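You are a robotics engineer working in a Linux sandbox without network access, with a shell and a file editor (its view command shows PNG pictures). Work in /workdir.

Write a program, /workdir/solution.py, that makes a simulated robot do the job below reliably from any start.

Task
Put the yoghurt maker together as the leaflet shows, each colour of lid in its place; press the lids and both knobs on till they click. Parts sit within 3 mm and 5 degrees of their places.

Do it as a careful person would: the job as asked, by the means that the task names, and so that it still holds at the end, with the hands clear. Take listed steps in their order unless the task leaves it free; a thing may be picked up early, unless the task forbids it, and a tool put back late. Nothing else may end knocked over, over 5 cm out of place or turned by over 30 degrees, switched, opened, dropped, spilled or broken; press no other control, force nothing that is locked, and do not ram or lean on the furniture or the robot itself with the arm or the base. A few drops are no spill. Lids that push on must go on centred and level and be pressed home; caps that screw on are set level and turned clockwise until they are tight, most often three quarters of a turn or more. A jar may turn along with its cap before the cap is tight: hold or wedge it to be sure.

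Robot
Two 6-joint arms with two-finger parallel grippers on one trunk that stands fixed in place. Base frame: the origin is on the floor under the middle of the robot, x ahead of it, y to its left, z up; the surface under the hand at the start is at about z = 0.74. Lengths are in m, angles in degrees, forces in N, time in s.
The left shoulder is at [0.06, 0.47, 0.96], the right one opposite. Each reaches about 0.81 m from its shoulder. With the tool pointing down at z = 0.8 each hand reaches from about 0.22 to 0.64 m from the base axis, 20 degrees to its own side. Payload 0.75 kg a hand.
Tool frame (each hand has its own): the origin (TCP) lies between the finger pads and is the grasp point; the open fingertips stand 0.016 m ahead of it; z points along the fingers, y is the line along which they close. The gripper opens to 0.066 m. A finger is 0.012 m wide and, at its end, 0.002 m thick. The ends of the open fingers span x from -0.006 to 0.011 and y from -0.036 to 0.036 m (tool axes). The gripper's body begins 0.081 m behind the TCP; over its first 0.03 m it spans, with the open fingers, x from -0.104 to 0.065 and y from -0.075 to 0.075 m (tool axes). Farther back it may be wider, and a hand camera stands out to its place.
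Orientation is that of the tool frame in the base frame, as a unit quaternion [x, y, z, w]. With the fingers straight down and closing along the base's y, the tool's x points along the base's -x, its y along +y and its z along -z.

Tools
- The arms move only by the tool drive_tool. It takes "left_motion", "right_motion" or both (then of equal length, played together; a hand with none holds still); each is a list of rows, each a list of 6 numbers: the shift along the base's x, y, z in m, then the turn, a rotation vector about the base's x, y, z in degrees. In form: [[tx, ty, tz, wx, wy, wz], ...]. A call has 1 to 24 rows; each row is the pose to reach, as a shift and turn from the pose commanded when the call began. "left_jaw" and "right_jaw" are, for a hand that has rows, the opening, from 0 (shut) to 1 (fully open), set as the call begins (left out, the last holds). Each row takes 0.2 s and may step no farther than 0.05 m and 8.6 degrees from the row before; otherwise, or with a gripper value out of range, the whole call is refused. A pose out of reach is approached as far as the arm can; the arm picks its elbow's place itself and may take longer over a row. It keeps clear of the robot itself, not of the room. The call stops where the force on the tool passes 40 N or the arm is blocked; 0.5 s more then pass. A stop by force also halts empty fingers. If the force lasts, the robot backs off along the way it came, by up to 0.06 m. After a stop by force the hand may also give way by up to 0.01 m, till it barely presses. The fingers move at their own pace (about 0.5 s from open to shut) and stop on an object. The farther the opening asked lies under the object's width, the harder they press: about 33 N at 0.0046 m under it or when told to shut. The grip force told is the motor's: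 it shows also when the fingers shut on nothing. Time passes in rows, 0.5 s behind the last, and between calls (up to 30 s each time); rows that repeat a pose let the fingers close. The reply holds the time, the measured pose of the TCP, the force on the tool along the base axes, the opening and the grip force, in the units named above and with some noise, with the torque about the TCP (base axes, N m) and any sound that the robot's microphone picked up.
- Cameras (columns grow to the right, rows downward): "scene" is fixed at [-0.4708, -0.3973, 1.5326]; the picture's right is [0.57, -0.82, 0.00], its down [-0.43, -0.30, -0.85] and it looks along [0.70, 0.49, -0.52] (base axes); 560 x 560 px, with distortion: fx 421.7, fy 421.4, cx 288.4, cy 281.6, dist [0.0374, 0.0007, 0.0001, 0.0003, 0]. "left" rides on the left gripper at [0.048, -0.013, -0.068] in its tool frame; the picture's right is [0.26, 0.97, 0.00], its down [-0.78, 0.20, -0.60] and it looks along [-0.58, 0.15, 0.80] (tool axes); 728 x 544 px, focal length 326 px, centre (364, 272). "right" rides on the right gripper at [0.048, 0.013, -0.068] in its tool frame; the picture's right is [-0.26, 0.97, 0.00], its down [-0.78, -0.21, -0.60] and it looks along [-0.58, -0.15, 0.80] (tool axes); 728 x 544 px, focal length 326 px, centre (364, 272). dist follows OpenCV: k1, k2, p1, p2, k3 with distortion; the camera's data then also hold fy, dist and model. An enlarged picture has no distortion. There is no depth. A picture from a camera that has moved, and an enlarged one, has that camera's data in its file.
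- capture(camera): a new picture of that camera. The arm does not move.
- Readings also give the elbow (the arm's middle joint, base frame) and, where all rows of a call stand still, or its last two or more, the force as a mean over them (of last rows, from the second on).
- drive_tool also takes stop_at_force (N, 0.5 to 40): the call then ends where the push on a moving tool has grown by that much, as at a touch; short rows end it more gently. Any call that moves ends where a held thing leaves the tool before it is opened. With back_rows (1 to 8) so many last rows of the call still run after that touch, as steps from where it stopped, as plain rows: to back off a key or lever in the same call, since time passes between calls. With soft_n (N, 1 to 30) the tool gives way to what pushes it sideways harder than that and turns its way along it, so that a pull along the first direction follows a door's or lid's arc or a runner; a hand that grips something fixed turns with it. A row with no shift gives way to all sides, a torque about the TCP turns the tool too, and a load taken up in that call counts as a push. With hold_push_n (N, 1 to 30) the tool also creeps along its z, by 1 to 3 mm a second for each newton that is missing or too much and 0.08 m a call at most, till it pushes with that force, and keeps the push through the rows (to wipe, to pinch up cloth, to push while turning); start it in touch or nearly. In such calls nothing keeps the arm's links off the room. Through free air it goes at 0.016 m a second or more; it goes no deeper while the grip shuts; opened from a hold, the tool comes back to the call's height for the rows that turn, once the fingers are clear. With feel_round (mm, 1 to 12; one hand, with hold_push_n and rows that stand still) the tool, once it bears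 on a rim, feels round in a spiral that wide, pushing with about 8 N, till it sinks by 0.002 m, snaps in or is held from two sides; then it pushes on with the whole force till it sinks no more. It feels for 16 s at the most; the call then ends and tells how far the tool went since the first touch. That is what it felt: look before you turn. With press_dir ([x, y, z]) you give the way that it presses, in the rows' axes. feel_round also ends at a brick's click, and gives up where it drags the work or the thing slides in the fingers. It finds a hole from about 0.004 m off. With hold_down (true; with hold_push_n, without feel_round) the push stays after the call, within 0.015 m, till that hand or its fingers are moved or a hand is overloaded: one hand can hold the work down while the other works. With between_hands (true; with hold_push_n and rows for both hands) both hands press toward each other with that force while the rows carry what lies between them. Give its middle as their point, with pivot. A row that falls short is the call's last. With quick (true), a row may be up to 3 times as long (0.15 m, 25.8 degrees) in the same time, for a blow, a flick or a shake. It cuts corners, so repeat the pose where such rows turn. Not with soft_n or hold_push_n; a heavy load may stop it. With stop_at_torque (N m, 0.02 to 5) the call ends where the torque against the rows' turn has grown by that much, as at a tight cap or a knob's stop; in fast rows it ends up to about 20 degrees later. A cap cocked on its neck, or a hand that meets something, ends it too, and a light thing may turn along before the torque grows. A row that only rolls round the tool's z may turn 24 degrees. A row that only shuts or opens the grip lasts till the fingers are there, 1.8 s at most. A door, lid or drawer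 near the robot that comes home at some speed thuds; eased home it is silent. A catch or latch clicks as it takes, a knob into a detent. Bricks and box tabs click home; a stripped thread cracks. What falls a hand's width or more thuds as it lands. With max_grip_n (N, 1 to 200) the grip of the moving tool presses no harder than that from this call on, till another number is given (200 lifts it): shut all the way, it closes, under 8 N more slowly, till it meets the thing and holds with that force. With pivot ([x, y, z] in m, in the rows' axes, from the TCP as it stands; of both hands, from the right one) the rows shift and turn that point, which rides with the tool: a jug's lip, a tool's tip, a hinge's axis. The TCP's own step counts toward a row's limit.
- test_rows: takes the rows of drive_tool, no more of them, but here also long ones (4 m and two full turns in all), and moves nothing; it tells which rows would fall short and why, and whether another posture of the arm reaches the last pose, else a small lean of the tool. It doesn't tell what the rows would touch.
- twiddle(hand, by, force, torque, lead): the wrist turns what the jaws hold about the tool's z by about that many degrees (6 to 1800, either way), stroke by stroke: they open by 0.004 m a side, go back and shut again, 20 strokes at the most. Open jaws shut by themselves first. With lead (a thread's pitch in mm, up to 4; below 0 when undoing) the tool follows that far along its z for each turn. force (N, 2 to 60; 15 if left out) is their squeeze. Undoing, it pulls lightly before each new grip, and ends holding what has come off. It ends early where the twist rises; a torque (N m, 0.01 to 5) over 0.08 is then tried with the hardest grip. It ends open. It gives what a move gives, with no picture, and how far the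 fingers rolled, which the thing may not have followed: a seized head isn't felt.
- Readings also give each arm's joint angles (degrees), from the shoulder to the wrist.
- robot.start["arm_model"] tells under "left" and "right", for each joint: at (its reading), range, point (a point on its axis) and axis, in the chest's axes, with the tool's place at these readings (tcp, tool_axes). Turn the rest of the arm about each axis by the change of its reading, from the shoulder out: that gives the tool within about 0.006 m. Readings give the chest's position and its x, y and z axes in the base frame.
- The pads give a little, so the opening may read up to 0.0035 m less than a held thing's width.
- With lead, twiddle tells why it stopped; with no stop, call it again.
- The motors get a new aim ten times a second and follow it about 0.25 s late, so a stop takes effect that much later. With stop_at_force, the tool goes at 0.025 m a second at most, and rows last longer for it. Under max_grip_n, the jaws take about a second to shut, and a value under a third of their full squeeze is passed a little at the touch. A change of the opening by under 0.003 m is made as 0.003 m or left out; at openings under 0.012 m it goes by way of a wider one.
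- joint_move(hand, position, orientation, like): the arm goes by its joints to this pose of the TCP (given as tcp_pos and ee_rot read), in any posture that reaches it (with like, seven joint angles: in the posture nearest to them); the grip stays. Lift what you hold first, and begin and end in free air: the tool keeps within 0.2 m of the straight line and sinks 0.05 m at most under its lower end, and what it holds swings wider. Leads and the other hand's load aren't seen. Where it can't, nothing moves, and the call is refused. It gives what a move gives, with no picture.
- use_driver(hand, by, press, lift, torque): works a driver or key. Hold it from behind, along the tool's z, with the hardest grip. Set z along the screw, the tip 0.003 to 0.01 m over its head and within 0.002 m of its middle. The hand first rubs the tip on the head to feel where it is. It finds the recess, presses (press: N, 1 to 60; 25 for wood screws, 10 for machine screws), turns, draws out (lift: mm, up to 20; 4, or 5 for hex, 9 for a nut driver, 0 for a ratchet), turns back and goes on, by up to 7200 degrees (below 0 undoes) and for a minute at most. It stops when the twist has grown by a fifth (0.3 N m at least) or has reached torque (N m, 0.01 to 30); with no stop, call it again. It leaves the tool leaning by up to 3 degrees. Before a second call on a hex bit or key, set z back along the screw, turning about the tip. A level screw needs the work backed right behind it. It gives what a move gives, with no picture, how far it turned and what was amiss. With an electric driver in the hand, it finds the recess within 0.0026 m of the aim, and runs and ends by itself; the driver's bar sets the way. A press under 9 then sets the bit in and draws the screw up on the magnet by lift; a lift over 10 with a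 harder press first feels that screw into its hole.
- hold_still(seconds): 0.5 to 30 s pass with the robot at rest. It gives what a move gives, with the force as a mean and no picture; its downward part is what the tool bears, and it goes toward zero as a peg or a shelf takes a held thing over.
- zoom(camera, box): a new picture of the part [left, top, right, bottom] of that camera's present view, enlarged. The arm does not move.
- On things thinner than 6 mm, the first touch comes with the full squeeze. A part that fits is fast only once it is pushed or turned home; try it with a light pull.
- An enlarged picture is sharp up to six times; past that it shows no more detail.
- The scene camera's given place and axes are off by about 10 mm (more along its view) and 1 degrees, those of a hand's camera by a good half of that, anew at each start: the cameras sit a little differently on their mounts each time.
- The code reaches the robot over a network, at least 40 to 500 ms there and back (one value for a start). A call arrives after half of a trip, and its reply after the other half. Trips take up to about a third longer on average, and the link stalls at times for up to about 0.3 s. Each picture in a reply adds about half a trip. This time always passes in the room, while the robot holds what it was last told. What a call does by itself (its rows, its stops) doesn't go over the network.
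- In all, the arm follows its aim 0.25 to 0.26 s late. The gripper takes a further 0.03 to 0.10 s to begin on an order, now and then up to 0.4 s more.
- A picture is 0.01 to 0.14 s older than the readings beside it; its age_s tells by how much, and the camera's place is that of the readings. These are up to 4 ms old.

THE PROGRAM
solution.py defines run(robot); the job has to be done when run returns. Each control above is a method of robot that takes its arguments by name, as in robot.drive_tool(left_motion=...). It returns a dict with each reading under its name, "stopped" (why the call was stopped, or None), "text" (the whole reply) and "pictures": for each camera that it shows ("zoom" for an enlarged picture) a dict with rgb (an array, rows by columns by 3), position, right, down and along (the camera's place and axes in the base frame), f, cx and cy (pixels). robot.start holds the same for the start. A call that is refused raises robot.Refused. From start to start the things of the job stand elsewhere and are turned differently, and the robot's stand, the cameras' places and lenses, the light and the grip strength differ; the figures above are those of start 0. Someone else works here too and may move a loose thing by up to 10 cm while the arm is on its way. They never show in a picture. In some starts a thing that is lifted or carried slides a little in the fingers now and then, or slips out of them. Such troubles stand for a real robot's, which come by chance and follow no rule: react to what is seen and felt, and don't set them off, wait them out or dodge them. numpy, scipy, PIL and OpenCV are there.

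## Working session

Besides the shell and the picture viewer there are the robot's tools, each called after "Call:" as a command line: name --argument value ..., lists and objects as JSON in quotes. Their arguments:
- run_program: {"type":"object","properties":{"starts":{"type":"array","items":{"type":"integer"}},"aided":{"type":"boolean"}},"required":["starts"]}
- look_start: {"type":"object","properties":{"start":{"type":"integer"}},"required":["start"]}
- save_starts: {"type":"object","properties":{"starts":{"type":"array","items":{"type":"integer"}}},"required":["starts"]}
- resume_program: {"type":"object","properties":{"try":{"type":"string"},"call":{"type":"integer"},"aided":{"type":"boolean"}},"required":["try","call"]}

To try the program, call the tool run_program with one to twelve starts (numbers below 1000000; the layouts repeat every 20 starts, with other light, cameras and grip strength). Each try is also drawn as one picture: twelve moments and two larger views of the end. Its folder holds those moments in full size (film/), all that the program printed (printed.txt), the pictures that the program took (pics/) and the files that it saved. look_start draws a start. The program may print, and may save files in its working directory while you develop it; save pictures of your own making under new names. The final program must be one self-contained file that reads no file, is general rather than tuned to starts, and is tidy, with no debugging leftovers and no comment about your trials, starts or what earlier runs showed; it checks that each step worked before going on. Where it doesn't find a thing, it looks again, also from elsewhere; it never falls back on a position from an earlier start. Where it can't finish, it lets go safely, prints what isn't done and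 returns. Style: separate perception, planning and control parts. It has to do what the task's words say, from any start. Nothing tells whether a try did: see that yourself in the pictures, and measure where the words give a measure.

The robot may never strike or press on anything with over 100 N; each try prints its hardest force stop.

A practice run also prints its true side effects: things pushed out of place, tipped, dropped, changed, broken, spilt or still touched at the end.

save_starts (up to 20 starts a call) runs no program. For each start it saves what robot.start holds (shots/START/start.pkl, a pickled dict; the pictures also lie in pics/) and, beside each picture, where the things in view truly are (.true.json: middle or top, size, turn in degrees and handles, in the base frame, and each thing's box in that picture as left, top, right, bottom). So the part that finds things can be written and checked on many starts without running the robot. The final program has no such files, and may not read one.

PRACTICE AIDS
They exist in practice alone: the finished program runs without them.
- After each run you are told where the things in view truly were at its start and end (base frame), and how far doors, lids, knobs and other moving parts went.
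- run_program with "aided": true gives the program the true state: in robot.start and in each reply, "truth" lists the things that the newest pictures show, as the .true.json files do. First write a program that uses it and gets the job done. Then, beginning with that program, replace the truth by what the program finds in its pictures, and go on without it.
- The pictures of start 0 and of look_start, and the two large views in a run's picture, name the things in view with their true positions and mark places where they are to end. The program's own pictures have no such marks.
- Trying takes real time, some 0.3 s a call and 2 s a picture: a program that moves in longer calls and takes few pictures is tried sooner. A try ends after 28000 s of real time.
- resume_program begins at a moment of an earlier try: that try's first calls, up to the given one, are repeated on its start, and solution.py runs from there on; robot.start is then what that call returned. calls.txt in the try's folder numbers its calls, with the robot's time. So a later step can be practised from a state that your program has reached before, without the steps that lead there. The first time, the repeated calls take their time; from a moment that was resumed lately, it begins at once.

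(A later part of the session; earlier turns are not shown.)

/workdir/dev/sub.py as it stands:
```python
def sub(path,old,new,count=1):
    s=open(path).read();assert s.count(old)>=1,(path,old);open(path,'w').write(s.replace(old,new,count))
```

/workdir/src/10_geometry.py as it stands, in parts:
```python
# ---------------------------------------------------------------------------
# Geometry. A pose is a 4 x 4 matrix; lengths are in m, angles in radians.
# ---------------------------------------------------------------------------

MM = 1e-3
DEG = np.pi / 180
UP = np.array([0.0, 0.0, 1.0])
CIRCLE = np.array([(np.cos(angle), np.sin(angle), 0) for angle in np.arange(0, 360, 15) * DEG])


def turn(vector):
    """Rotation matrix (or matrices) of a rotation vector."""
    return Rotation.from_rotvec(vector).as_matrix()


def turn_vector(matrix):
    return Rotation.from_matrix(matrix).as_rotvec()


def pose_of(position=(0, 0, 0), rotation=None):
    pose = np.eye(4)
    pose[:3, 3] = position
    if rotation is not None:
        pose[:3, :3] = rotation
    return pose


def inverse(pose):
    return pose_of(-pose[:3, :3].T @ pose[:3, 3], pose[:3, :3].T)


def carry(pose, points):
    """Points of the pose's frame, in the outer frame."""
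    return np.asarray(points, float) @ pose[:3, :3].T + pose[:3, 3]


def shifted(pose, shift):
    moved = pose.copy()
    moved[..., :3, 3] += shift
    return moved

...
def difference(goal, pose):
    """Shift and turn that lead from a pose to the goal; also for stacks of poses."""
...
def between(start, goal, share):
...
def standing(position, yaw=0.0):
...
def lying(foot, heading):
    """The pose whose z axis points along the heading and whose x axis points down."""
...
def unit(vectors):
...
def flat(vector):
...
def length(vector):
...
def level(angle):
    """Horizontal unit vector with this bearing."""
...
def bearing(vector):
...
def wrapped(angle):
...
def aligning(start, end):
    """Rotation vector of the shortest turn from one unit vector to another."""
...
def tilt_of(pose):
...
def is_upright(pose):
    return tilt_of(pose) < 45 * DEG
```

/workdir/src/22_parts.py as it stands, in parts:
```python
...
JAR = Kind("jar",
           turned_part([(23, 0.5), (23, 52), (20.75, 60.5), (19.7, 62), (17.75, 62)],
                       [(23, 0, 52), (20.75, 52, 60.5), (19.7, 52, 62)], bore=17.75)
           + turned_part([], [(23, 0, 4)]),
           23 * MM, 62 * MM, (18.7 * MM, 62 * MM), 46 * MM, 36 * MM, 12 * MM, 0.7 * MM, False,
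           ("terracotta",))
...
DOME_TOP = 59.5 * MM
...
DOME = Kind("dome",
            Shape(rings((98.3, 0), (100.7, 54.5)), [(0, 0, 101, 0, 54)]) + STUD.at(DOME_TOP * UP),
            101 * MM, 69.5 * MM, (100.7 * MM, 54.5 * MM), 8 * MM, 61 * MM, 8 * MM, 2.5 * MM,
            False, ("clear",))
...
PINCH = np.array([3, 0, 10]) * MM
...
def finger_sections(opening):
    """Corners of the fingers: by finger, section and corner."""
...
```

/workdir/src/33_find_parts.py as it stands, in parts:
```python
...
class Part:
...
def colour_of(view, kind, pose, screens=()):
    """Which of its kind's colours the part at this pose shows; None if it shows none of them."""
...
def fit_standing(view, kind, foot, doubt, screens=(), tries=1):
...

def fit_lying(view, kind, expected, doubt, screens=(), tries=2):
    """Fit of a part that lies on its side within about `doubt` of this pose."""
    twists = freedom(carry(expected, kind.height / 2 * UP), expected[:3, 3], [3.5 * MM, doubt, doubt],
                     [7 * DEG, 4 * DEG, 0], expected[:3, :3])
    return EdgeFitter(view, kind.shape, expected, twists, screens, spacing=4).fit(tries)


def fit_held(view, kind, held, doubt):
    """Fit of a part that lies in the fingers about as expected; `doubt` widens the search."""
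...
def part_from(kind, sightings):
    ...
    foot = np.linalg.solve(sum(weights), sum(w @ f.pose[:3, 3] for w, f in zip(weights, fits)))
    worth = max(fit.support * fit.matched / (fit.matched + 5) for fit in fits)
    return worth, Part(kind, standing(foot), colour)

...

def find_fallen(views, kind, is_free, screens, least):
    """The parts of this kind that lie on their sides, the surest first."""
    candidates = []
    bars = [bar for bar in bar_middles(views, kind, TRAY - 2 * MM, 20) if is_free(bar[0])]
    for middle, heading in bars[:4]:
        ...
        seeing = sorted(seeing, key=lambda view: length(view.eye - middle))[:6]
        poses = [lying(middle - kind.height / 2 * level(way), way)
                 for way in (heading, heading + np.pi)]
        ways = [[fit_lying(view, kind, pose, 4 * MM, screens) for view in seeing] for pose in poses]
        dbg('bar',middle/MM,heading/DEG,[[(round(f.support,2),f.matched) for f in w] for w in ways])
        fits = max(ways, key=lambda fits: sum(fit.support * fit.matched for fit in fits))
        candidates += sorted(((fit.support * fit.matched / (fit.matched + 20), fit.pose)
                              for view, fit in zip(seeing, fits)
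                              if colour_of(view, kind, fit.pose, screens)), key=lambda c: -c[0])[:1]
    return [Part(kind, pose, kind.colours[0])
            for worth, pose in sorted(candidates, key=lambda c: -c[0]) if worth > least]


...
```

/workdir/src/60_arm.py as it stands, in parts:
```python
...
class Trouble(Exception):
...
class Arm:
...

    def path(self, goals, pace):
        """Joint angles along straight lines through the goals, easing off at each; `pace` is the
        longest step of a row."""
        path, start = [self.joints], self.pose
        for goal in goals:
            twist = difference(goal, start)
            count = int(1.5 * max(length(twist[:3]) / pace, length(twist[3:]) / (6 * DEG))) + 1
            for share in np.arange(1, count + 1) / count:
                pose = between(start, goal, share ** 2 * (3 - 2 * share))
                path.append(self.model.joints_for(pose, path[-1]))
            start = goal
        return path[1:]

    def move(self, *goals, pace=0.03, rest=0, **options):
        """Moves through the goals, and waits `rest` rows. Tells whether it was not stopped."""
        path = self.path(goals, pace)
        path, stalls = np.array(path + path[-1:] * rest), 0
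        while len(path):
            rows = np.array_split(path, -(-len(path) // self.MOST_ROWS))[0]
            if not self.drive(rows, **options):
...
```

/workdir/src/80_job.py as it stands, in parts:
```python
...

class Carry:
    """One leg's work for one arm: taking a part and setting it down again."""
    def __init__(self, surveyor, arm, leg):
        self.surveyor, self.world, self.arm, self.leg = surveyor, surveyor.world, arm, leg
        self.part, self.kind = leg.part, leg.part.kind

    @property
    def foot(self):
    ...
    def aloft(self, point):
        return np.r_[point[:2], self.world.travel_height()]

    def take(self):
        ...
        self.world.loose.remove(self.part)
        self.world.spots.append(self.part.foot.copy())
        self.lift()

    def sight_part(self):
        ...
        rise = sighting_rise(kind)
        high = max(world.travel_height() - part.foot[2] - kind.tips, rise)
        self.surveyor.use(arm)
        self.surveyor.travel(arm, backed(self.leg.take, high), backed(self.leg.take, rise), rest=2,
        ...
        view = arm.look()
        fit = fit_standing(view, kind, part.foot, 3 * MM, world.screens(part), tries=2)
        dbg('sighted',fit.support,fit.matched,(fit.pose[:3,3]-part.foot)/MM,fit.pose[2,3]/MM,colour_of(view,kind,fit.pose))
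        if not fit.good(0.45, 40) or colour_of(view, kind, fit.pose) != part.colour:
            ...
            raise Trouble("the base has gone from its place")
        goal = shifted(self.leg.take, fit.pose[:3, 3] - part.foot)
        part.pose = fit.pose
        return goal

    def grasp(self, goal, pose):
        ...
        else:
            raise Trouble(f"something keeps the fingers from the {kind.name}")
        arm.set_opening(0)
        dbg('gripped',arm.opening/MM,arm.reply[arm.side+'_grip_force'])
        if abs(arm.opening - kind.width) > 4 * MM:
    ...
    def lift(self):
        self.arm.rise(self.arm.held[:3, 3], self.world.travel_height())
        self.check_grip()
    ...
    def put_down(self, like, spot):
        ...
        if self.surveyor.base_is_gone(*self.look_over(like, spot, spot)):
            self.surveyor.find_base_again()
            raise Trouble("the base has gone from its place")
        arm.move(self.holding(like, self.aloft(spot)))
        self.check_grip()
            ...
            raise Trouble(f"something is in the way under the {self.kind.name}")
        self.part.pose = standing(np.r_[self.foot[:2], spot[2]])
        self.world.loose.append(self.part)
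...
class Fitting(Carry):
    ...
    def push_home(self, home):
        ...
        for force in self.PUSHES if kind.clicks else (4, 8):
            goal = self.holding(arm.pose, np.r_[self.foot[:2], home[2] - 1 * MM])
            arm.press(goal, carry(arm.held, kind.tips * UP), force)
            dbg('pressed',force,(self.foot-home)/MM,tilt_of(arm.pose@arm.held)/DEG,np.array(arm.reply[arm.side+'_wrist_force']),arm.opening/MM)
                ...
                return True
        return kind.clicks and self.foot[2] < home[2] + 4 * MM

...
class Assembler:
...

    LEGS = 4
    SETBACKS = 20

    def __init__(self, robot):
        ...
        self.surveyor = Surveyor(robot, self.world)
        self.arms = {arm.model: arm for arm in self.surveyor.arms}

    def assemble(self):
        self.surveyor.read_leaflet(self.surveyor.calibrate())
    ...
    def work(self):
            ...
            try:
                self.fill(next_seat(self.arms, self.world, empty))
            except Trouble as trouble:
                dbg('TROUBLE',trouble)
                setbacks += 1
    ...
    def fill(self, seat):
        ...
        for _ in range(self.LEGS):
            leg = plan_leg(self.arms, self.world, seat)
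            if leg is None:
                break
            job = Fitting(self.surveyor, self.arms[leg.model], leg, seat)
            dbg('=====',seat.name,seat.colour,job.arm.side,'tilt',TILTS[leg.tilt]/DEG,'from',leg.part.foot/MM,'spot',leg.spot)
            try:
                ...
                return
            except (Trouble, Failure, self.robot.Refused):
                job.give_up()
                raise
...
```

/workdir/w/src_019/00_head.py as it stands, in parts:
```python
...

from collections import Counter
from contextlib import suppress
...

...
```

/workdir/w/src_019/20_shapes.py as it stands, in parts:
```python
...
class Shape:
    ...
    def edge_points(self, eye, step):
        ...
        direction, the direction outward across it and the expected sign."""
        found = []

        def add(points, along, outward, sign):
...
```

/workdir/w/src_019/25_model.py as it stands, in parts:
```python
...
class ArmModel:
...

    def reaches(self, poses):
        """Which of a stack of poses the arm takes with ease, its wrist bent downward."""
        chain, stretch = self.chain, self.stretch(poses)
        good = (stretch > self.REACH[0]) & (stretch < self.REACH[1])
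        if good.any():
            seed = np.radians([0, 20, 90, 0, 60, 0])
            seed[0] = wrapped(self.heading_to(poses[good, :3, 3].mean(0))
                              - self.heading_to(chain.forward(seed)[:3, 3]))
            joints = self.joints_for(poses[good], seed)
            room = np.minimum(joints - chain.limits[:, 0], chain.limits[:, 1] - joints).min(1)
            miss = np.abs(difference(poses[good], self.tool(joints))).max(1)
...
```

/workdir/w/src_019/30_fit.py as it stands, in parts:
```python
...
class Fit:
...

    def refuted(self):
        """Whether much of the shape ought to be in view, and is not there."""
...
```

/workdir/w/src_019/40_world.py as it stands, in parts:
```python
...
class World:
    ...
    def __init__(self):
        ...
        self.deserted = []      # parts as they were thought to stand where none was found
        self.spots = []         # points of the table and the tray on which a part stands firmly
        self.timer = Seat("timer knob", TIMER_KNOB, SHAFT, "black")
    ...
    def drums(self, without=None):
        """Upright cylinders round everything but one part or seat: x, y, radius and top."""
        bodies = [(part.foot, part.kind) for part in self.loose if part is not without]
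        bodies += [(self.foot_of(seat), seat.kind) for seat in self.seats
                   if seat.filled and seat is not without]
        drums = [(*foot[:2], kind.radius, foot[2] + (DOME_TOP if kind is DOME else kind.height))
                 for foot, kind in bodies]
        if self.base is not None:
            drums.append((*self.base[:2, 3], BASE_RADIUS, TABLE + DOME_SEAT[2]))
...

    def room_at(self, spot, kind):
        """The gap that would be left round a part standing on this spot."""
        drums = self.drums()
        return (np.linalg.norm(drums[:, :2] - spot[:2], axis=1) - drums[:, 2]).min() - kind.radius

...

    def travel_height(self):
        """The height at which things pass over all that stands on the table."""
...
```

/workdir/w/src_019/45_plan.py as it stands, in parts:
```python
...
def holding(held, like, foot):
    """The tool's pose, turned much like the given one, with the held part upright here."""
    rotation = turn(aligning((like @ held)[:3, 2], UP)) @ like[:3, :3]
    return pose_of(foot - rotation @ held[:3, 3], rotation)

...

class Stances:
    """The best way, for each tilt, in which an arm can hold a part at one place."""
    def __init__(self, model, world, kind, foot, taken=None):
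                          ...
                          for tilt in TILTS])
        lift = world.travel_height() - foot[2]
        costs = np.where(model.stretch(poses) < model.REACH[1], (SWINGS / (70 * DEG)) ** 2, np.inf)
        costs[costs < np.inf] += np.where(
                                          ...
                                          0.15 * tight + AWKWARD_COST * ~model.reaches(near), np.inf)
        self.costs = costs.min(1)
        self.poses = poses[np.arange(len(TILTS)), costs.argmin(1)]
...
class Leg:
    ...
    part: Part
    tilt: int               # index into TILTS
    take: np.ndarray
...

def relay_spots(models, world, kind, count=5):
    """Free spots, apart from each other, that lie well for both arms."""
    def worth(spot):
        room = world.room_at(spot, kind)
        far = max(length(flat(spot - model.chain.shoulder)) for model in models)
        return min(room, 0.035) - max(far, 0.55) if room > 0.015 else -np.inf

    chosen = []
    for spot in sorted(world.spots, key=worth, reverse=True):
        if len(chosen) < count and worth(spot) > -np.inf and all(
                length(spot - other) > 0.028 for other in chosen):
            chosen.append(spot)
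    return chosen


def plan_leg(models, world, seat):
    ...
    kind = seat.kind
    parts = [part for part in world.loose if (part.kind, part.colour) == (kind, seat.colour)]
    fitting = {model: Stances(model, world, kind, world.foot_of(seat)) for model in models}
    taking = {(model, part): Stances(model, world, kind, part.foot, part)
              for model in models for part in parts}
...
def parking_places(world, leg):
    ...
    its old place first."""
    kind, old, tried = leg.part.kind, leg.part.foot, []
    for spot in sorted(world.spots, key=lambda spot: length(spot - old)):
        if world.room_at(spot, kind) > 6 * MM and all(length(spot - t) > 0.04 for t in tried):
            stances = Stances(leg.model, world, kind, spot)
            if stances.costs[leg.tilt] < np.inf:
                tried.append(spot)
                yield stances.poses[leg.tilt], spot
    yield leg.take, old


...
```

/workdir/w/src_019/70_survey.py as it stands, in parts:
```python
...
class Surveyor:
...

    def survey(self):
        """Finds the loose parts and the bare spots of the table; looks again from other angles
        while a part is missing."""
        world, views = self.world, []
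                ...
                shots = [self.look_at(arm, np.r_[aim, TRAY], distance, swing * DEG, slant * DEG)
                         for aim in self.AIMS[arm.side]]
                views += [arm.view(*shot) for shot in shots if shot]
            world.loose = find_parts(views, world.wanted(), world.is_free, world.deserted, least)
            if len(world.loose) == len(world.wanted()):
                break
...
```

```bash
cd /workdir && cat > /tmp/e.py <<'E'
import sys;sys.path.insert(0,'dev')
from sub import sub
f='src/10_geometry.py'
sub(f,'''    return tilt_of(pose) < 45 * DEG
''','''    return tilt_of(pose) < 45 * DEG


def resting(pose, foot):
    """How a part that is turned about like this rests with its foot here."""
    return standing(foot) if is_upright(pose) else lying(foot, bearing(pose[:3, 2]))
''')
f='src/25_model.py'
sub(f,'''    def reaches(self, poses):
        """Which of a stack of poses the arm takes with ease, its wrist bent downward."""
        chain, stretch = self.chain, self.stretch(poses)
        good = (stretch > self.REACH[0]) & (stretch < self.REACH[1])
        if good.any():
            seed = np.radians([0, 20, 90, 0, 60, 0])
            seed[0] = wrapped(self.heading_to(poses[good, :3, 3].mean(0))
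                              - self.heading_to(chain.forward(seed)[:3, 3]))
            joints = self.joints_for(poses[good], seed)
''','''    def posture(self, poses):
        """Joint angles for a stack of poses, sought from a posture with the wrist bent downward."""
        seed = np.radians([0, 20, 90, 0, 60, 0])
        seed[0] = wrapped(self.heading_to(poses[:, :3, 3].mean(0))
                          - self.heading_to(self.chain.forward(seed)[:3, 3]))
        return self.joints_for(poses, seed)

    def reaches(self, poses):
        """Which of a stack of poses the arm takes with ease."""
        chain, stretch = self.chain, self.stretch(poses)
        good = (stretch > self.REACH[0]) & (stretch < self.REACH[1])
        if good.any():
            joints = self.posture(poses[good])
''')
f='src/33_find_parts.py'
sub(f,'''        fits = max(ways, key=lambda fits: sum(fit.support * fit.matched for fit in fits))
        candidates += sorted(((fit.support * fit.matched / (fit.matched + 20), fit.pose)
                              for view, fit in zip(seeing, fits)
                              if colour_of(view, kind, fit.pose, screens)), key=lambda c: -c[0])[:1]
    return [Part(kind, pose, kind.colours[0])
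            for worth, pose in sorted(candidates, key=lambda c: -c[0]) if worth > least]
''','''        fits = max(ways, key=lambda fits: sum(map(Fit.worth, fits)))
        fits = [fit for view, fit in zip(seeing, fits)
                if fit.worth() > least and colour_of(view, kind, fit.pose, screens)]
        if fits:
            found.append(max(fits, key=Fit.worth))
    return [Part(kind, fit.pose, kind.colours[0]) for fit in sorted(found, key=Fit.worth)[::-1]]
''')
sub(f,'''    candidates = []
    bars =''','''    found = []
    bars =''')
sub(f,'''        poses = [lying(middle - kind.height / 2 * level(way), way)
                 for way in (heading, heading + np.pi)]
        ways = [[fit_lying(view, kind, pose, 4 * MM, screens) for view in seeing] for pose in poses]
''','''        pose = lying(middle - kind.height / 2 * level(heading), heading)
        ways = [[fit_lying(view, kind, way, 4 * MM, screens) for view in seeing]
                for way in either_way(kind, pose)]
''')
sub(f,'''    worth = max(fit.support * fit.matched / (fit.matched + 5) for fit in fits)
    return worth, Part(''','''    return max(map(Fit.worth, fits)), Part(''')
sub(f,'''def fit_held(''','''def either_way(kind, pose):
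    """The pose of a lying part, and that of one in its place with the ends exchanged."""
    return pose, pose @ pose_of(kind.height * UP, turn([np.pi, 0, 0]))


def fit_loose(view, part, screens):
    """Fit of a loose part about where it was last seen."""
    if is_upright(part.pose):
        return fit_standing(view, part.kind, part.foot, 3 * MM, screens, tries=2)
    return max((fit_lying(view, part.kind, way, 4 * MM, screens)
                for way in either_way(part.kind, part.pose)), key=Fit.worth)


def fit_held(''')
sub(f,'''    twists = freedom(carry(expected, kind.height / 2 * UP), expected[:3, 3], [3.5 * MM, doubt, doubt],
                     [7 * DEG, 4 * DEG, 0], expected[:3, :3])
    return EdgeFitter(view, kind.shape, expected, twists, screens, spacing=4).fit(tries)''','''    twists = freedom(carry(expected, kind.height / 2 * UP), expected[:3, 3],
                     [3.5 * MM, doubt, doubt], [7 * DEG, 5 * DEG, 0], expected[:3, :3])
    return EdgeFitter(view, kind.shape, expected, twists, screens, spacing=4).fit(2)''')
sub(f,'''def fit_lying(view, kind, expected, doubt, screens=(), tries=2):''','''def fit_lying(view, kind, expected, doubt, screens):''')
f='src/30_fit.py'
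sub(f,'''    def refuted(self):''','''    def worth(self):
        """The support, lessened where it rests on few points."""
        return self.support * self.matched / (self.matched + 5)

    def refuted(self):''')
f='src/40_world.py'
sub(f,'''        self.spots = []  ''','''        self.snags = deque(maxlen=6)    # points at which a fingertip was held up
        self.spots = []  ''')
sub(f,'''        bodies = [(part.foot, part.kind) for part in self.loose if part is not without]
        bodies += [(self.foot_of(seat), seat.kind) for seat in self.seats
                   if seat.filled and seat is not without]
        drums = [(*foot[:2], kind.radius, foot[2] + (DOME_TOP if kind is DOME else kind.height))
                 for foot, kind in bodies]
''','''        bodies = [(part.pose, part.kind) for part in self.loose if part is not without]
        bodies += [(standing(self.foot_of(seat)), seat.kind) for seat in self.seats
                   if seat.filled and seat is not without]
        drums = [(x, y, 2 * MM, z) for x, y, z in self.snags]
        for pose, kind in bodies:
            if is_upright(pose):
                top = pose[2, 3] + (DOME_TOP if kind is DOME else kind.height)
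                drums.append((*pose[:2, 3], kind.radius, top))
            else:
                axis = carry(pose, np.outer([0.2, 0.5, 0.8], kind.height * UP))
                drums += [(x, y, 1.1 * kind.radius, z + kind.radius) for x, y, z in axis]
''')
sub(f,'''    def room_at(self, spot, kind):
        """The gap that would be left round a part standing on this spot."""
        drums = self.drums()
''','''    def add_spot(self, spot):
        if all(length(flat(spot - other)) > 0.02 for other in self.spots):
            self.spots.append(spot.copy())

    def room_at(self, spot, kind, without=None):
        """The gap that would be left round a part standing on this spot."""
        drums = self.drums(without)
''')
sub(f,'''    def travel_height(self):''','''    def may_hold_jar(self, point):
        """Whether a jar that is not found yet may lie at this point."""
        return self.is_free(point) and all(length(flat(point - part.foot)) > 1.5 * JAR.radius
                                           for part in self.loose if part.kind is JAR)

    def travel_height(self):''')
sub('src/00_head.py','import Counter','import Counter, deque')
f='src/45_plan.py'
sub(f,'''    rotation = turn(aligning((like @ held)[:3, 2], UP)) @ like[:3, :3]
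''','''    part = like @ held
    rotation = turn(aligning(part[:3, 2], resting(part, foot)[:3, 2])) @ like[:3, :3]
''')
sub(f,'''with the held part upright here."""''','''with the held part at rest here."""''')
sub(f,'''class Stances:''','''def grasp_costs(model, world, kind, poses, lift, without, fetching):
    """What it costs to hold a part in each of a stack of poses and to lift it from there;
    `fetching` tells that the hand comes down empty."""
    able = model.stretch(poses) < model.REACH[1]
    able[able] = model.reaches(shifted(poses[able], lift * UP))
    rises = np.array([0, 0.5, 1]) * sighting_rise(kind) if fetching else [0]
    gaps = np.min([world.hand_gaps(backed(poses[able], rise), wide_for(kind), without)
                   for rise in rises], axis=0)
    tight = (np.maximum(1 - gaps / (14 * MM), 0) ** 2).sum(-1)
    costs = np.full(able.shape, np.inf)
    costs[able] = np.where(gaps.min(-1, initial=1) > 1.2 * MM,
                           0.15 * tight + AWKWARD_COST * ~model.reaches(poses[able]), np.inf)
    return costs


class Stances:''')
s=open(f).read();a=s.index("        lift = world.travel_height() - foot[2]\n");b=s.index("        self.costs = costs.min(1)")
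open(f,'w').write(s[:a]+'''        costs = (SWINGS / (70 * DEG)) ** 2 + grasp_costs(
            model, world, kind, poses, world.travel_height() - foot[2], taken, taken is not None)
'''+s[b:])
sub(f,'''    tilt: int               # index into TILTS''','''    tilt: int               # index into TILTS; None for a part that lies on its side''')
sub(f,'''def relay_spots(models, world, kind, count=5):''','''def spread_out(spots, apart, count):
    """The first so many of the spots that keep this distance from each other."""
    chosen = []
    for spot in spots:
        if len(chosen) < count and all(length(spot - other) > apart for other in chosen):
            chosen.append(spot)
    return chosen


def relay_spots(models, world, kind):''')
sub(f,'''        room = world.room_at(spot, kind)
        far = max(length(flat(spot - model.chain.shoulder)) for model in models)
        return min(room, 0.035) - max(far, 0.55) if room > 0.015 else -np.inf

    chosen = []
    for spot in sorted(world.spots, key=worth, reverse=True):
        if len(chosen) < count and worth(spot) > -np.inf and all(
                length(spot - other) > 0.028 for other in chosen):
            chosen.append(spot)
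    return chosen
''','''        far = max(length(flat(spot - model.chain.shoulder)) for model in models)
        return min(world.room_at(spot, kind), 0.035) - max(far, 0.55)

    free = [spot for spot in world.spots if world.room_at(spot, kind) > 0.015]
    return spread_out(sorted(free, key=worth, reverse=True), 0.028, 5)
''')
sub(f,'''    parts = [part for part in world.loose if (part.kind, part.colour) == (kind, seat.colour)]
''','''    parts = [part for part in world.loose
             if (part.kind, part.colour) == (kind, seat.colour) and is_upright(part.pose)]
''')
sub(f,'''    kind, old, tried = leg.part.kind, leg.part.foot, []
    for spot in sorted(world.spots, key=lambda spot: length(spot - old)):
        if world.room_at(spot, kind) > 6 * MM and all(length(spot - t) > 0.04 for t in tried):
            stances = Stances(leg.model, world, kind, spot)
            if stances.costs[leg.tilt] < np.inf:
                tried.append(spot)
                yield stances.poses[leg.tilt], spot
    yield leg.take, old
''','''    kind, old = leg.part.kind, leg.part.foot
    if leg.tilt is None:
        yield leg.leave, leg.spot
    else:
        free = [spot for spot in world.spots if world.room_at(spot, kind) > 6 * MM]
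        for spot in spread_out(sorted(free, key=lambda spot: length(spot - old)), 0.04, 20):
            stances = Stances(leg.model, world, kind, spot)
            if stances.costs[leg.tilt] < np.inf:
                yield stances.poses[leg.tilt], spot
    yield leg.take, old
''')
open('src/47_righting.py','w').write('''# ---------------------------------------------------------------------------
# Planning: standing up a jar that has fallen over.
# ---------------------------------------------------------------------------

HEADINGS = np.arange(0, 360, 20) * DEG
TURNING_ROOM = 25 * MM      # how much higher a jar is carried when it is to be turned


def side_grip(lean, roll):
    """The tool's pose in the frame of a lying jar that it takes from above. With a lean of
    90 degrees it comes square to the jar; with less, from over its mouth."""
    rotation = tool_rotation(0, lean) @ turn(roll * UP)
    return pose_of(np.array([2, 0, 35]) * MM - rotation @ PINCH, rotation)


SIDE_GRIPS = np.array([side_grip(lean * DEG, roll)
                       for lean in (40, 52, 70, 90, 115) for roll in (0, np.pi)])


def turning_costs(model, world, jar, places):
    """The tool's poses and their costs for holding the jar, by place and side grip."""
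    poses = np.array(places)[:, None] @ SIDE_GRIPS
    lift = world.travel_height() + TURNING_ROOM - places[0][2, 3]
    costs, steep = np.full(poses.shape[:2], np.inf), poses[..., 2, 2] < -0.55
    costs[steep] = grasp_costs(model, world, JAR, poses[steep], lift, jar, not is_upright(places[0]))
    costs[costs >= AWKWARD_COST] = np.inf
    if (able := costs < np.inf).any():
        rolls = model.posture(poses[able])[:, [3, 5]]
        costs[able] += ((rolls / np.radians([70, 150])) ** 2).sum(1)
    return poses, costs


def plan_righting(models, world, jar):
    """The carry that stands the jar up or, where it lies badly for that, lays it down so that a
    second one can. None if there is neither."""
    free = [spot for spot in world.spots if world.room_at(spot, JAR, jar) > 0.02]
    spots = spread_out(sorted(free, key=lambda spot: -min(world.room_at(spot, JAR, jar), 0.06)),
                       0.06, 12)
    stood = [standing(spot, heading) for spot in spots for heading in HEADINGS]
    laid = [lying(spot + JAR.radius * UP - JAR.height / 2 * level(heading), heading)
            for spot in spots for heading in HEADINGS]
    if not spots:
        return None
    taking, standing_up = ({model: turning_costs(model, world, jar, places) for model in models}
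                           for places in ([jar.pose], stood))

    def best(places, leaving, onward=0):
        legs = []
        for model in models:
            costs = taking[model][1] + leaving[model][1] + onward
            place, grip = np.unravel_index(costs.argmin(), costs.shape)
            legs.append(Leg(costs.min(), model, jar, None, taking[model][0][0, grip],
                            leaving[model][0][place, grip], places[place][:3, 3]))
        return min(legs, key=lambda leg: leg.cost)

    leg = best(stood, standing_up)
    if leg.cost > 2 * RELAY_COST:
        laying = {model: turning_costs(model, world, jar, laid) for model in models}
        onward = np.hstack([laying[model][1] + standing_up[model][1].min(0) for model in models])
        leg = min(leg, best(laid, laying, onward.min(1, keepdims=True) + RELAY_COST),
                  key=lambda leg: leg.cost)
    return leg if leg.cost < np.inf else None


def righting_leg(models, world):
    """The next carry toward standing up a fallen jar, or None."""
    legs = (plan_righting(models, world, part) for part in world.loose if not is_upright(part.pose))
    return next(filter(None, legs), None)


''')
f='src/60_arm.py'
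s=open(f).read();a=s.index("    def path(self, goals, pace):");b=s.index("    def move(self")
open(f,'w').write(s[:a]+'''    def path(self, goals, pace):
        """Joint angles along straight lines through the goals, easing off at each; `pace` is the
        longest step of a row. A wide turn follows the joints, lest one run into its stop."""
        model, path, start = self.model, [self.joints], self.pose
        for goal in goals:
            twist, first = difference(goal, start), path[-1]
            wide = length(twist[3:]) > 70 * DEG and model.reaches(goal[None])[0]
            swing = model.posture(goal[None])[0] - first if wide else twist[3:]
            count = int(1.5 * max(length(twist[:3]) / pace, length(swing) / (6 * DEG))) + 1
            for share in np.arange(1, count + 1) / count:
                eased = share ** 2 * (3 - 2 * share)
                pose = between(start, goal, eased)
                if wide:
                    pose[:3, :3] = model.tool(first + eased * swing)[:3, :3]
                path.append(model.joints_for(pose, path[-1]))
            start = goal
        return path[1:]

'''+s[b:])
f='src/70_survey.py'
sub(f,'''    def survey(self):
        """Finds the loose parts and the bare spots of the table; looks again from other angles
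        while a part is missing."""''','''    def survey(self, *hints):
        """Finds the loose parts and the bare spots of the table, with a closer eye on the hinted
        points; looks again from other angles while a part is missing."""''')
sub(f,'''                         for aim in self.AIMS[arm.side]]
''','''                         for aim in [*(hint[:2] for hint in hints), *self.AIMS[arm.side]]]
''')
sub(f,'''            if len(world.loose) == len(world.wanted()):''','''            jars = sum(part.kind is JAR for part in world.loose)
            if missing := sum(kind is JAR for kind, _ in world.wanted()) - jars:
                world.loose += find_fallen(views, JAR, world.may_hold_jar, world.screens())[:missing]
            if len(world.loose) == len(world.wanted()):''')
sub('src/33_find_parts.py','def find_fallen(views, kind, is_free, screens, least):','def find_fallen(views, kind, is_free, screens):')
sub('src/33_find_parts.py','if fit.worth() > least and colour_of','if fit.worth() > 0.55 and colour_of')
f='src/80_job.py'
sub(f,'''        self.part, self.kind = leg.part, leg.part.kind
''','''        self.part, self.kind = leg.part, leg.part.kind
        self.headroom = 0 if is_upright(leg.part.pose) else TURNING_ROOM
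''')
sub(f,'''        return np.r_[point[:2], self.world.travel_height()]''','''        return np.r_[point[:2], self.world.travel_height() + self.headroom]''')
sub(f,'''        self.world.spots.append(self.part.foot.copy())
''','''        if is_upright(self.part.pose):
            self.world.add_spot(self.part.foot)
''')
sub(f,'''        high = max(world.travel_height() - part.foot[2] - kind.tips, rise)
''','''        high = max(world.travel_height() + 5 * MM - carry(self.leg.take, PINCH)[2], rise)
''')
sub(f,'''        fit = fit_standing(view, kind, part.foot, 3 * MM, world.screens(part), tries=2)
''','''        fit = fit_loose(view, part, world.screens(part))
''')
sub(f,'''        goal = shifted(self.leg.take, fit.pose[:3, 3] - part.foot)
        part.pose = fit.pose
        return goal
''','''        change, part.pose = fit.pose @ inverse(part.pose), fit.pose
        if length(turn_vector(change[:3, :3])) > 25 * DEG:
            raise Rethink
        return change @ self.leg.take
''')
sub(f,'''class Carry:''','''class Rethink(Exception):
    """A part is found lying otherwise than a leg was planned for."""


class Carry:''')
sub(f,'''        else:
            raise Trouble(f"something keeps the fingers from the {kind.name}")
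''','''        else:
            self.world.snags.extend(carry(arm.pose, finger_sections(arm.opening)[:, 0].mean(1)))
            raise Trouble(f"something keeps the fingers from the {kind.name}")
''')
sub(f,'''        self.arm.rise(self.arm.held[:3, 3], self.world.travel_height())''','''        self.arm.rise(self.arm.held[:3, 3], self.aloft(self.foot)[2])''')
sub(f,'''        self.part.pose = standing(np.r_[self.foot[:2], spot[2]])''','''        self.part.pose = resting(arm.pose @ arm.held, np.r_[self.foot[:2], spot[2]])''')
sub(f,'''            goal = self.holding(arm.pose, np.r_[self.foot[:2], home[2] - 1 * MM])
''','''            off = flat(self.foot - home)
            off = unit(off) * min(length(off), kind.play + 1.2 * MM)
            goal = self.holding(arm.pose, home + off - 1 * MM * UP)
''')
sub(f,'''        return kind.clicks and self.foot[2] < home[2] + 4 * MM''','''        return self.foot[2] < home[2] + 0.45 * kind.lead''')
sub(f,'''    LEGS = 4
    SETBACKS = 20
''','''    LEGS = 7
    SETBACKS = 7        # in a row
''')
sub(f,'''        self.arms = {arm.model: arm for arm in self.surveyor.arms}
''','''        self.arms = {arm.model: arm for arm in self.surveyor.arms}
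        self.last_taken = []    # where the last part was to be taken
''')
sub(f,'''                self.fill(next_seat(self.arms, self.world, empty))
''','''                self.fill(next_seat(self.arms, self.world, empty))
                setbacks = 0
''')
sub(f,'''                self.surveyor.find_base_again()
                self.surveyor.survey()
''','''                self.surveyor.find_base_again()
                self.surveyor.survey(*self.last_taken)
''')
sub(f,'''            leg = plan_leg(self.arms, self.world, seat)
            if leg is None:
                break
''','''            leg = righting_leg(self.arms, self.world) or plan_leg(self.arms, self.world, seat)
            if leg is None:
                break
            self.last_taken = [leg.part.foot]
''')
sub(f,"'tilt',TILTS[leg.tilt]/DEG,","'tilt',TILTS[leg.tilt]/DEG if leg.tilt is not None else 'TURN',")
sub(f,'''            except (Trouble, Failure, self.robot.Refused):
                job.give_up()''','''            except Rethink:
                job.give_up()
            except (Trouble, Failure, self.robot.Refused):
                job.give_up()''')
E
python3 /tmp/e.py && dev/build.sh && cat w/p1.py
```

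```text
2374 solution.py
from core import *
import json,time
def dbg(*a):pass
import core;core.dbg=dbg
def true_world(s):
    T=json.load(open(f'shots/{s}/pics/000_scene.true.json'))['things'];st=pickle.load(open(f'shots/{s}/start.pkl','rb'))
    w=World();mk=[t for t in T if t['name']=='yoghurt maker'][0];a=(mk['yaw']+90)*DEG
    w.base=standing(np.r_[mk['centre'][:2],.74]+.022*level(a),a);w.leaflet=pose_of(w.base[:3,3]+[0.13,0,0],LEAFLET_LEAN)
    P=np.array([t['centre'] for t in T if t['name']=='jar lid']);x0,y1=P[:,0].min(),P[:,1].max()
    for t in T:
        if t['name']=='stoneware jar':w.loose.append(Part(JAR,standing(np.r_[t['centre'][:2],t['foot_top_z'][0]]),'terracotta'))
        if 'dome' in t['name']:w.loose.append(Part(DOME,standing(np.r_[t['centre'][:2],.74]),'clear'))
    for (i,j),k,c in [((0,0),TIMER_KNOB,'black'),((2,0),DOME_KNOB,'green'),((0,1),LID,'red'),((0,2),LID,'yellow'),((0,3),LID,'blue'),((1,0),LID,'red'),((1,1),LID,'yellow'),((1,2),LID,'white'),((1,3),LID,'blue')]:
        w.loose.append(Part(k,standing([x0+.07*i,y1-.07*j,TRAY]),c))
    for seat,c in zip(w.lids,['white','yellow','red','yellow','blue','red','blue']):seat.colour=c
    w.spots=[np.array([x,y,TABLE]) for x in np.arange(x0-.03,x0+.2,.015) for y in np.arange(y1+.05+.033,.3,.015)]
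    return st,w
if __name__=='__main__':
  for s in map(int,sys.argv[1:]):
    st,w=true_world(s);M=[ArmModel(st,h) for h in('left','right')];out=[];t0=time.time()
    for step in w.steps:
        while not all(x.filled for x in step):
            seat=next_seat(M,w,[x for x in step if not x.filled]);o=''
            for k in range(4):
                leg=plan_leg(M,w,seat)
                if leg is None:o+='NONE';seat.filled=True;break
                sw=wrapped(bearing(-leg.leave[:3,0])-leg.model.heading_to(leg.leave[:3,3]))/DEG
                gap=w.hand_gaps(leg.leave,wide_for(seat.kind),leg.part).min()/MM
                o+=f"{'LR'[M.index(leg.model)]}{TILTS[leg.tilt]/DEG:.0f}"+'!'*int((~leg.model.reaches(np.array([leg.take,leg.leave]))).sum())+(f"/{gap:.0f}" if leg.spot is None else '>')
                w.spots.append(leg.part.foot.copy())
                if leg.spot is None:w.loose.remove(leg.part);seat.filled=True;break
                leg.part.pose=standing(leg.spot)
            else:seat.filled=True
            out.append(o)
        out.append('|')
    print(s,' '.join(out),round(time.time()-t0))
```

```bash
cd /workdir && cat > w/p2.py <<'E'
from p1 import *
rng=np.random.default_rng(int(sys.argv[1]))
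for trial in range(int(sys.argv[2])):
    s=int(rng.integers(20));st,w=true_world(s);M=[ArmModel(st,h) for h in('left','right')]
    jars=[p for p in w.loose if p.kind is JAR];rng.shuffle(jars);k=rng.integers(0,6)
    for seat,p in zip(w.jars[:k],jars):seat.filled=True;w.loose.remove(p);w.add_spot(p.foot)
    jar=jars[k];old=jar.foot.copy()
    if rng.random()<.4:w.add_spot(old);old=relay_spots(M,w,JAR)[0]
    for _ in range(500):
        h=rng.uniform(0,2*np.pi);mid=old+rng.uniform(.03,.07)*level(h)+rng.normal(0,.012,3)*[1,1,0]+JAR.radius*UP
        jar.pose=lying(mid-.031*level(h),h)
        if mid[0]>.235 and min(w.room_at(carry(jar.pose,z*UP),JAR,jar) for z in(.015,.047))>0:break
    else:print(s,'no room');continue
    o=f'{s:2d} {k} {mid[:2]/MM} h{h/DEG:4.0f} room {min(w.room_at(carry(jar.pose,z*UP),JAR,jar) for z in(.015,.047))/MM:3.0f}: ';t0=time.time()
    for n in range(4):
        leg=righting_leg(M,w)
        if leg is None:o+=' NONE';break
        held=inverse(leg.take)@jar.pose;end=leg.leave@held;J=leg.model.posture(np.array([leg.take,leg.leave]))/DEG
        o+=f" {'LR'[M.index(leg.model)]} c{leg.cost:.1f} lean{np.degrees(np.arccos(-held[2,2])):.0f} J{np.round(J[:,3:]).astype(int).tolist()} ->{leg.spot[:2]/MM}"
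        jar.pose=resting(end,leg.spot)
        if is_upright(jar.pose):o+=' UP';break
    print(o,round(time.time()-t0))
E
(python3 w/p2.py 1 14 > /tmp/a.txt 2>&1 & python3 w/p2.py 2 14 > /tmp/b.txt 2>&1; wait); cat /tmp/a.txt /tmp/b.txt | cut -c1-230
```

```text
 9 5 [ 680.78 -176.58] h 147 room 123:  NONE 1
 8 0 [246.48  44.32] h 100 room  13:  NONE 1
 9 3 [ 556.71 -156.95] h  22 room  28:  R c2.8 lean115 J[[-9, 32, 18], [2, 24, -4]] ->[334.5  -28.85] L c1.2 lean52 J[[48, 53, -105], [-26, 89, -22]] ->[350. 298.] UP 1
 6 4 [328.14 -83.75] h 295 room  15:  R c1.9 lean52 J[[58, 45, -120], [44, 87, 45]] ->[300. -67.] UP 0
 7 5 [ 555.54 -152.63] h 301 room  34:  NONE 1
19 4 [ 592.12 -299.05] h   9 room  61:  R c2.1 lean90 J[[0, 71, 9], [0, 52, -40]] ->[305.38 -97.53] L c2.1 lean70 J[[9, 39, -22], [9, 39, -22]] ->[305.38 -97.53] L c2.1 lean70 J[[9, 39, -22], [9, 39, -22]] ->[305.38 -97.53] L c2.1
 8 4 [266.69 -44.2 ] h 297 room   5:  R c1.9 lean52 J[[63, 40, -119], [44, 85, 44]] ->[ 490. -310.] UP 0
14 1 [ 543.36 -170.16] h  63 room   1:  NONE 0
 5 5 [374.32  94.5 ] h  43 room  16:  R c2.1 lean115 J[[-12, 46, 28], [36, 45, -105]] ->[ 365.5  -143.85] L c0.3 lean52 J[[-9, 19, 12], [-22, 102, -22]] ->[350. 213.] UP 1
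13 4 [ 558.84 -346.75] h  22 room  28:  R c1.9 lean90 J[[0, 61, -8], [0, 52, -40]] ->[305.38 -97.53] L c1.9 lean70 J[[9, 39, -22], [9, 39, -22]] ->[305.38 -97.53] L c1.9 lean70 J[[9, 39, -22], [9, 39, -22]] ->[305.38 -97.53] L c1.
19 2 [386.39 -84.75] h 334 room  11:  R c2.4 lean52 J[[33, 84, 52], [44, 87, -134]] ->[300. -67.] UP 1
 8 0 [505.55 -97.83] h   9 room  24:  NONE 0
 1 5 [ 439.54 -194.75] h 201 room  33:  R c2.5 lean70 J[[-16, 23, 31], [12, 40, -30]] ->[517.5  -68.15] R c1.4 lean52 J[[56, 18, -75], [44, 85, 44]] ->[ 490. -310.] UP 1
 5 3 [291.65 135.38] h 144 room  82:  L c2.0 lean115 J[[7, 77, 13], [37, 45, 70]] ->[365.5  164.85] R c0.4 lean52 J[[-9, 23, 13], [-39, 94, -42]] ->[ 350. -117.] UP 1
16 2 [ 597.65 -382.35] h 348 room  52:  R c2.0 lean90 J[[0, 67, 21], [0, 52, -40]] ->[305.38 -97.53] L c2.0 lean70 J[[9, 39, -22], [9, 39, -22]] ->[305.38 -97.53] L c2.0 lean70 J[[9, 39, -22], [9, 39, -22]] ->[305.38 -97.53] L c2.
12 5 [ 563.46 -223.56] h 170 room  34:  R c2.3 lean90 J[[0, 69, 37], [0, 66, 35]] ->[404.13  -6.4 ] L c1.0 lean52 J[[-41, 71, 106], [-21, 88, -17]] ->[300. 283.] UP 1
 6 3 [ 473.   -370.65] h 186 room  11:  R c1.6 lean70 J[[-11, 16, 19], [6, 52, -16]] ->[305.38 158.53] R c0.5 lean52 J[[27, 20, -38], [31, 100, 33]] ->[ 470. -360.] UP 1
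 8 3 [510.71 -54.32] h  78 room   3:  NONE 1
 6 5 [ 539.36 -177.28] h 276 room  30:  R c1.2 lean52 J[[46, 56, -104], [31, 100, 33]] ->[ 470. -360.] UP 0
15 2 [ 440.27 -399.72] h 207 room   1:  NONE 1
 1 1 [ 417.47 -201.41] h 282 room  18:  R c3.9 lean90 J[[0, 49, -66], [0, 47, 73]] ->[ 443.75 -259.93] R c2.0 lean52 J[[-51, 52, -51], [-48, 77, 139]] ->[ 420. -240.] UP 1
10 1 [313.01  77.11] h 140 room  47:  L c2.0 lean115 J[[6, 89, 13], [36, 46, 75]] ->[365.5  134.85] R c0.4 lean52 J[[-9, 17, 12], [-39, 94, -42]] ->[ 350. -117.] UP 1
19 0 [ 505.16 -188.38] h  61 room   0:  NONE 1
 5 5 [ 631.52 -437.24] h 336 room 121:  R c2.2 lean115 J[[-22, 36, 48], [36, 45, -105]] ->[ 365.5  -143.85] L c0.3 lean52 J[[-9, 19, 12], [-22, 102, -22]] ->[350. 213.] UP 1
 8 3 [241.06 -58.37] h 264 room  11:  NONE 1
 3 3 [ 444.67 -261.59] h 126 room   3:  NONE 1
 7 0 [560.26 -81.06] h  39 room  37:  NONE 0
 6 2 [265.22  18.72] h 167 room  36:  L c2.5 lean90 J[[0, 56, 52], [0, 50, 109]] ->[375.5  154.85] R c0.6 lean52 J[[-7, 22, 10], [44, 87, 45]] ->[300. -67.] UP 1
```

```bash
cd /workdir && cat > /tmp/e.py <<'E'
import sys;sys.path.insert(0,'dev')
from sub import sub
f='src/25_model.py'
sub(f,'''        seed = np.radians([0, 20, 90, 0, 60, 0])
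        seed[0] = wrapped(self.heading_to(poses[:, :3, 3].mean(0))
                          - self.heading_to(self.chain.forward(seed)[:3, 3]))
        return self.joints_for(poses, seed)
''','''        seeds = np.tile(np.radians([0, 20, 90, 0, 60, 0]), (len(poses), 1))
        ahead = self.heading_to(self.chain.forward(seeds[0])[:3, 3])
        seeds[:, 0] = [wrapped(self.heading_to(point) - ahead) for point in poses[:, :3, 3]]
        return self.joints_for(poses, seeds)
''')
f='src/47_righting.py'
sub(f,'''    taking, standing_up = ({model: turning_costs(model, world, jar, places) for model in models}
                           for places in ([jar.pose], stood))
''','''    rolled = [jar.pose @ standing(0, roll) for roll in ROLLS]
    taking, standing_up = ({model: turning_costs(model, world, jar, places) for model in models}
                           for places in (rolled, stood))
''')
sub(f,'''            costs = taking[model][1] + leaving[model][1] + onward
''','''            takes = taking[model][1] + (ROLLS[:, None] / (30 * DEG)) ** 2
            costs = takes.min(0) + leaving[model][1] + onward
''')
sub(f,'''taking[model][0][0, grip],
''','''
                            taking[model][0][takes[:, grip].argmin(), grip],
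''')
sub(f,'None, \n','None,\n')
sub(f,'''TURNING_ROOM =''','''ROLLS = np.arange(-24, 25, 8) * DEG     # of the hand about a lying jar's axis
TURNING_ROOM =''')
f='w/p2.py'
sub(f,'''        if leg is None:o+=' NONE';break
''','''        if leg is None and any(p.kind is JAR and p is not jar for p in w.loose):
            o+=' (later)'
            for seat,p in zip([x for x in w.jars if not x.filled],[p for p in w.loose if p.kind is JAR and p is not jar]):seat.filled=True;w.loose.remove(p);w.add_spot(p.foot)
            leg=righting_leg(M,w)
        if leg is None:o+=' NONE';break
''')
E
python3 /tmp/e.py; (python3 w/p2.py 1 20 > /tmp/a.txt 2>&1 & python3 w/p2.py 2 20 > /tmp/b.txt 2>&1; wait); cat /tmp/a.txt /tmp/b.txt | sed 's/J\[\[[^>]*//g' | cut -c1-200
```

```text
 9 5 [ 680.78 -176.58] h 147 room 123:  (later) NONE 2
 8 0 [246.48  44.32] h 100 room  13:  (later) NONE 2
 9 3 [ 556.71 -156.95] h  22 room  28:  R c2.6 lean115 >[334.5  -28.85] L c1.2 lean52 >[350. 298.] UP 1
 6 4 [328.14 -83.75] h 295 room  15:  R c1.7 lean52 >[300. -67.] UP 0
 7 5 [ 555.54 -152.63] h 301 room  34:  R c1.8 lean52 >[ 470. -260.] UP 0
19 4 [ 592.12 -299.05] h   9 room  61:  R c2.4 lean90 >[ 446.25 -340.07] R c1.2 lean40 >[ 470. -360.] UP 1
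 8 4 [266.69 -44.2 ] h 297 room   5:  R c1.7 lean52 >[ 490. -310.] UP 0
14 1 [ 543.36 -170.16] h  63 room   1:  (later) R c2.1 lean90 >[ 504.5  -233.15] R c0.7 lean40 >[590. -50.] UP 1
 5 5 [374.32  94.5 ] h  43 room  16:  L c2.1 lean90 >[365.5  164.85] R c0.4 lean52 >[ 350. -117.] UP 1
13 4 [ 558.84 -346.75] h  22 room  28:  R c2.1 lean90 >[294.62 -97.53] L c1.1 lean52 >[300. 248.] UP 1
19 2 [386.39 -84.75] h 334 room  11:  R c2.4 lean52 >[300. -67.] UP 1
 8 0 [505.55 -97.83] h   9 room  24:  (later) R c2.2 lean90 >[ 390.87 -320.6 ] R c1.1 lean52 >[ 490. -310.] UP 2
 1 5 [ 439.54 -194.75] h 201 room  33:  R c2.5 lean70 >[517.5  -68.15] R c1.4 lean52 >[ 490. -310.] UP 1
 5 3 [291.65 135.38] h 144 room  82:  L c2.0 lean115 >[365.5  164.85] R c0.4 lean52 >[ 350. -117.] UP 1
 4 5 [327.52 -50.56] h 132 room  24:  L c1.1 lean52 >[350. 233.] UP 0
 2 1 [258.42 -74.6 ] h 188 room  58:  R c2.8 lean90 >[294.62 -97.53] L c1.1 lean52 >[300. 248.] UP 1
 5 1 [284.94  92.31] h 175 room  59:  L c2.1 lean115 >[365.5  164.85] R c0.4 lean52 >[ 350. -117.] UP 1
10 5 [ 749.56 -291.26] h  58 room 178:  (later) NONE 2
 9 3 [ 591.01 -339.23] h 340 room  49:  R c2.2 lean90 >[433.75 -36.93] L c0.8 lean52 >[350. 298.] UP 1
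14 0 [647.06 -73.68] h 346 room  19:  (later) NONE 1
16 2 [ 597.65 -382.35] h 348 room  52:  R c2.2 lean90 >[294.62 -97.53] L c1.2 lean52 >[300. 173.] UP 1
12 5 [ 563.46 -223.56] h 170 room  34:  R c2.3 lean90 >[404.13  -6.4 ] L c1.0 lean52 >[300. 283.] UP 1
 6 3 [ 473.   -370.65] h 186 room  11:  R c1.6 lean70 >[305.38 158.53] R c0.4 lean52 >[ 470. -360.] UP 1
 8 3 [510.71 -54.32] h  78 room   3:  (later) R c3.2 lean115 >[ 505.5  -196.85] R c1.1 lean52 >[ 420. -310.] UP 2
 6 5 [ 539.36 -177.28] h 276 room  30:  R c1.1 lean52 >[ 470. -360.] UP 0
15 2 [ 440.27 -399.72] h 207 room   1:  (later) R c2.4 lean90 >[ 513.75 -239.93] R c1.1 lean52 >[ 420. -360.] UP 2
 1 1 [ 417.47 -201.41] h 282 room  18:  R c3.7 lean90 >[ 443.75 -259.93] R c2.0 lean52 >[ 420. -240.] UP 1
10 1 [313.01  77.11] h 140 room  47:  R c1.9 lean90 >[ 365.5  -143.85] L c0.2 lean52 >[350. 258.] UP 1
19 0 [ 505.16 -188.38] h  61 room   0:  (later) R c2.7 lean90 >[ 440.87 -370.6 ] R c1.1 lean52 >[ 470. -290.] UP 2
 5 5 [ 631.52 -437.24] h 336 room 121:  R c1.6 lean90 >[ 365.5  -143.85] L c0.3 lean52 >[350. 213.] UP 1
 8 3 [241.06 -58.37] h 264 room  11:  R c3.0 lean115 >[ 484.62 -279.47] R c1.2 lean52 >[ 420. -310.] UP 1
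 3 3 [ 444.67 -261.59] h 126 room   3:  (later) R c1.2 lean52 >[ 420. -310.] UP 1
 7 0 [560.26 -81.06] h  39 room  37:  (later) R c2.9 lean115 >[ 524.5  -163.15] R c1.2 lean52 >[ 470. -260.] UP 1
 6 2 [265.22  18.72] h 167 room  36:  L c2.4 lean90 >[375.5  154.85] R c0.6 lean52 >[300. -67.] UP 1
14 4 [ 585.99 -182.57] h 298 room   4:  R c2.0 lean52 >[ 520. -260.] UP 0
14 2 [301.28  44.23] h 163 room  45:  L c2.6 lean90 >[379.13  43.6 ] L c1.2 lean52 >[350. 258.] UP 1
 6 5 [250.12 -33.23] h 207 room  52:  R c2.1 lean115 >[ 454.5  -333.15] R c0.5 lean40 >[360. 128.] UP 1
 7 3 [505.38 -65.04] h  64 room   2:  (later) NONE 1
17 5 [ 525.07 -242.61] h 333 room  66:  R c2.0 lean70 >[493.75 -89.93] L c0.5 lean52 >[300. 293.] UP 1
18 4 [ 532.46 -350.14] h 277 room  29:  R c0.8 lean40 >[360. 143.] UP 0
```

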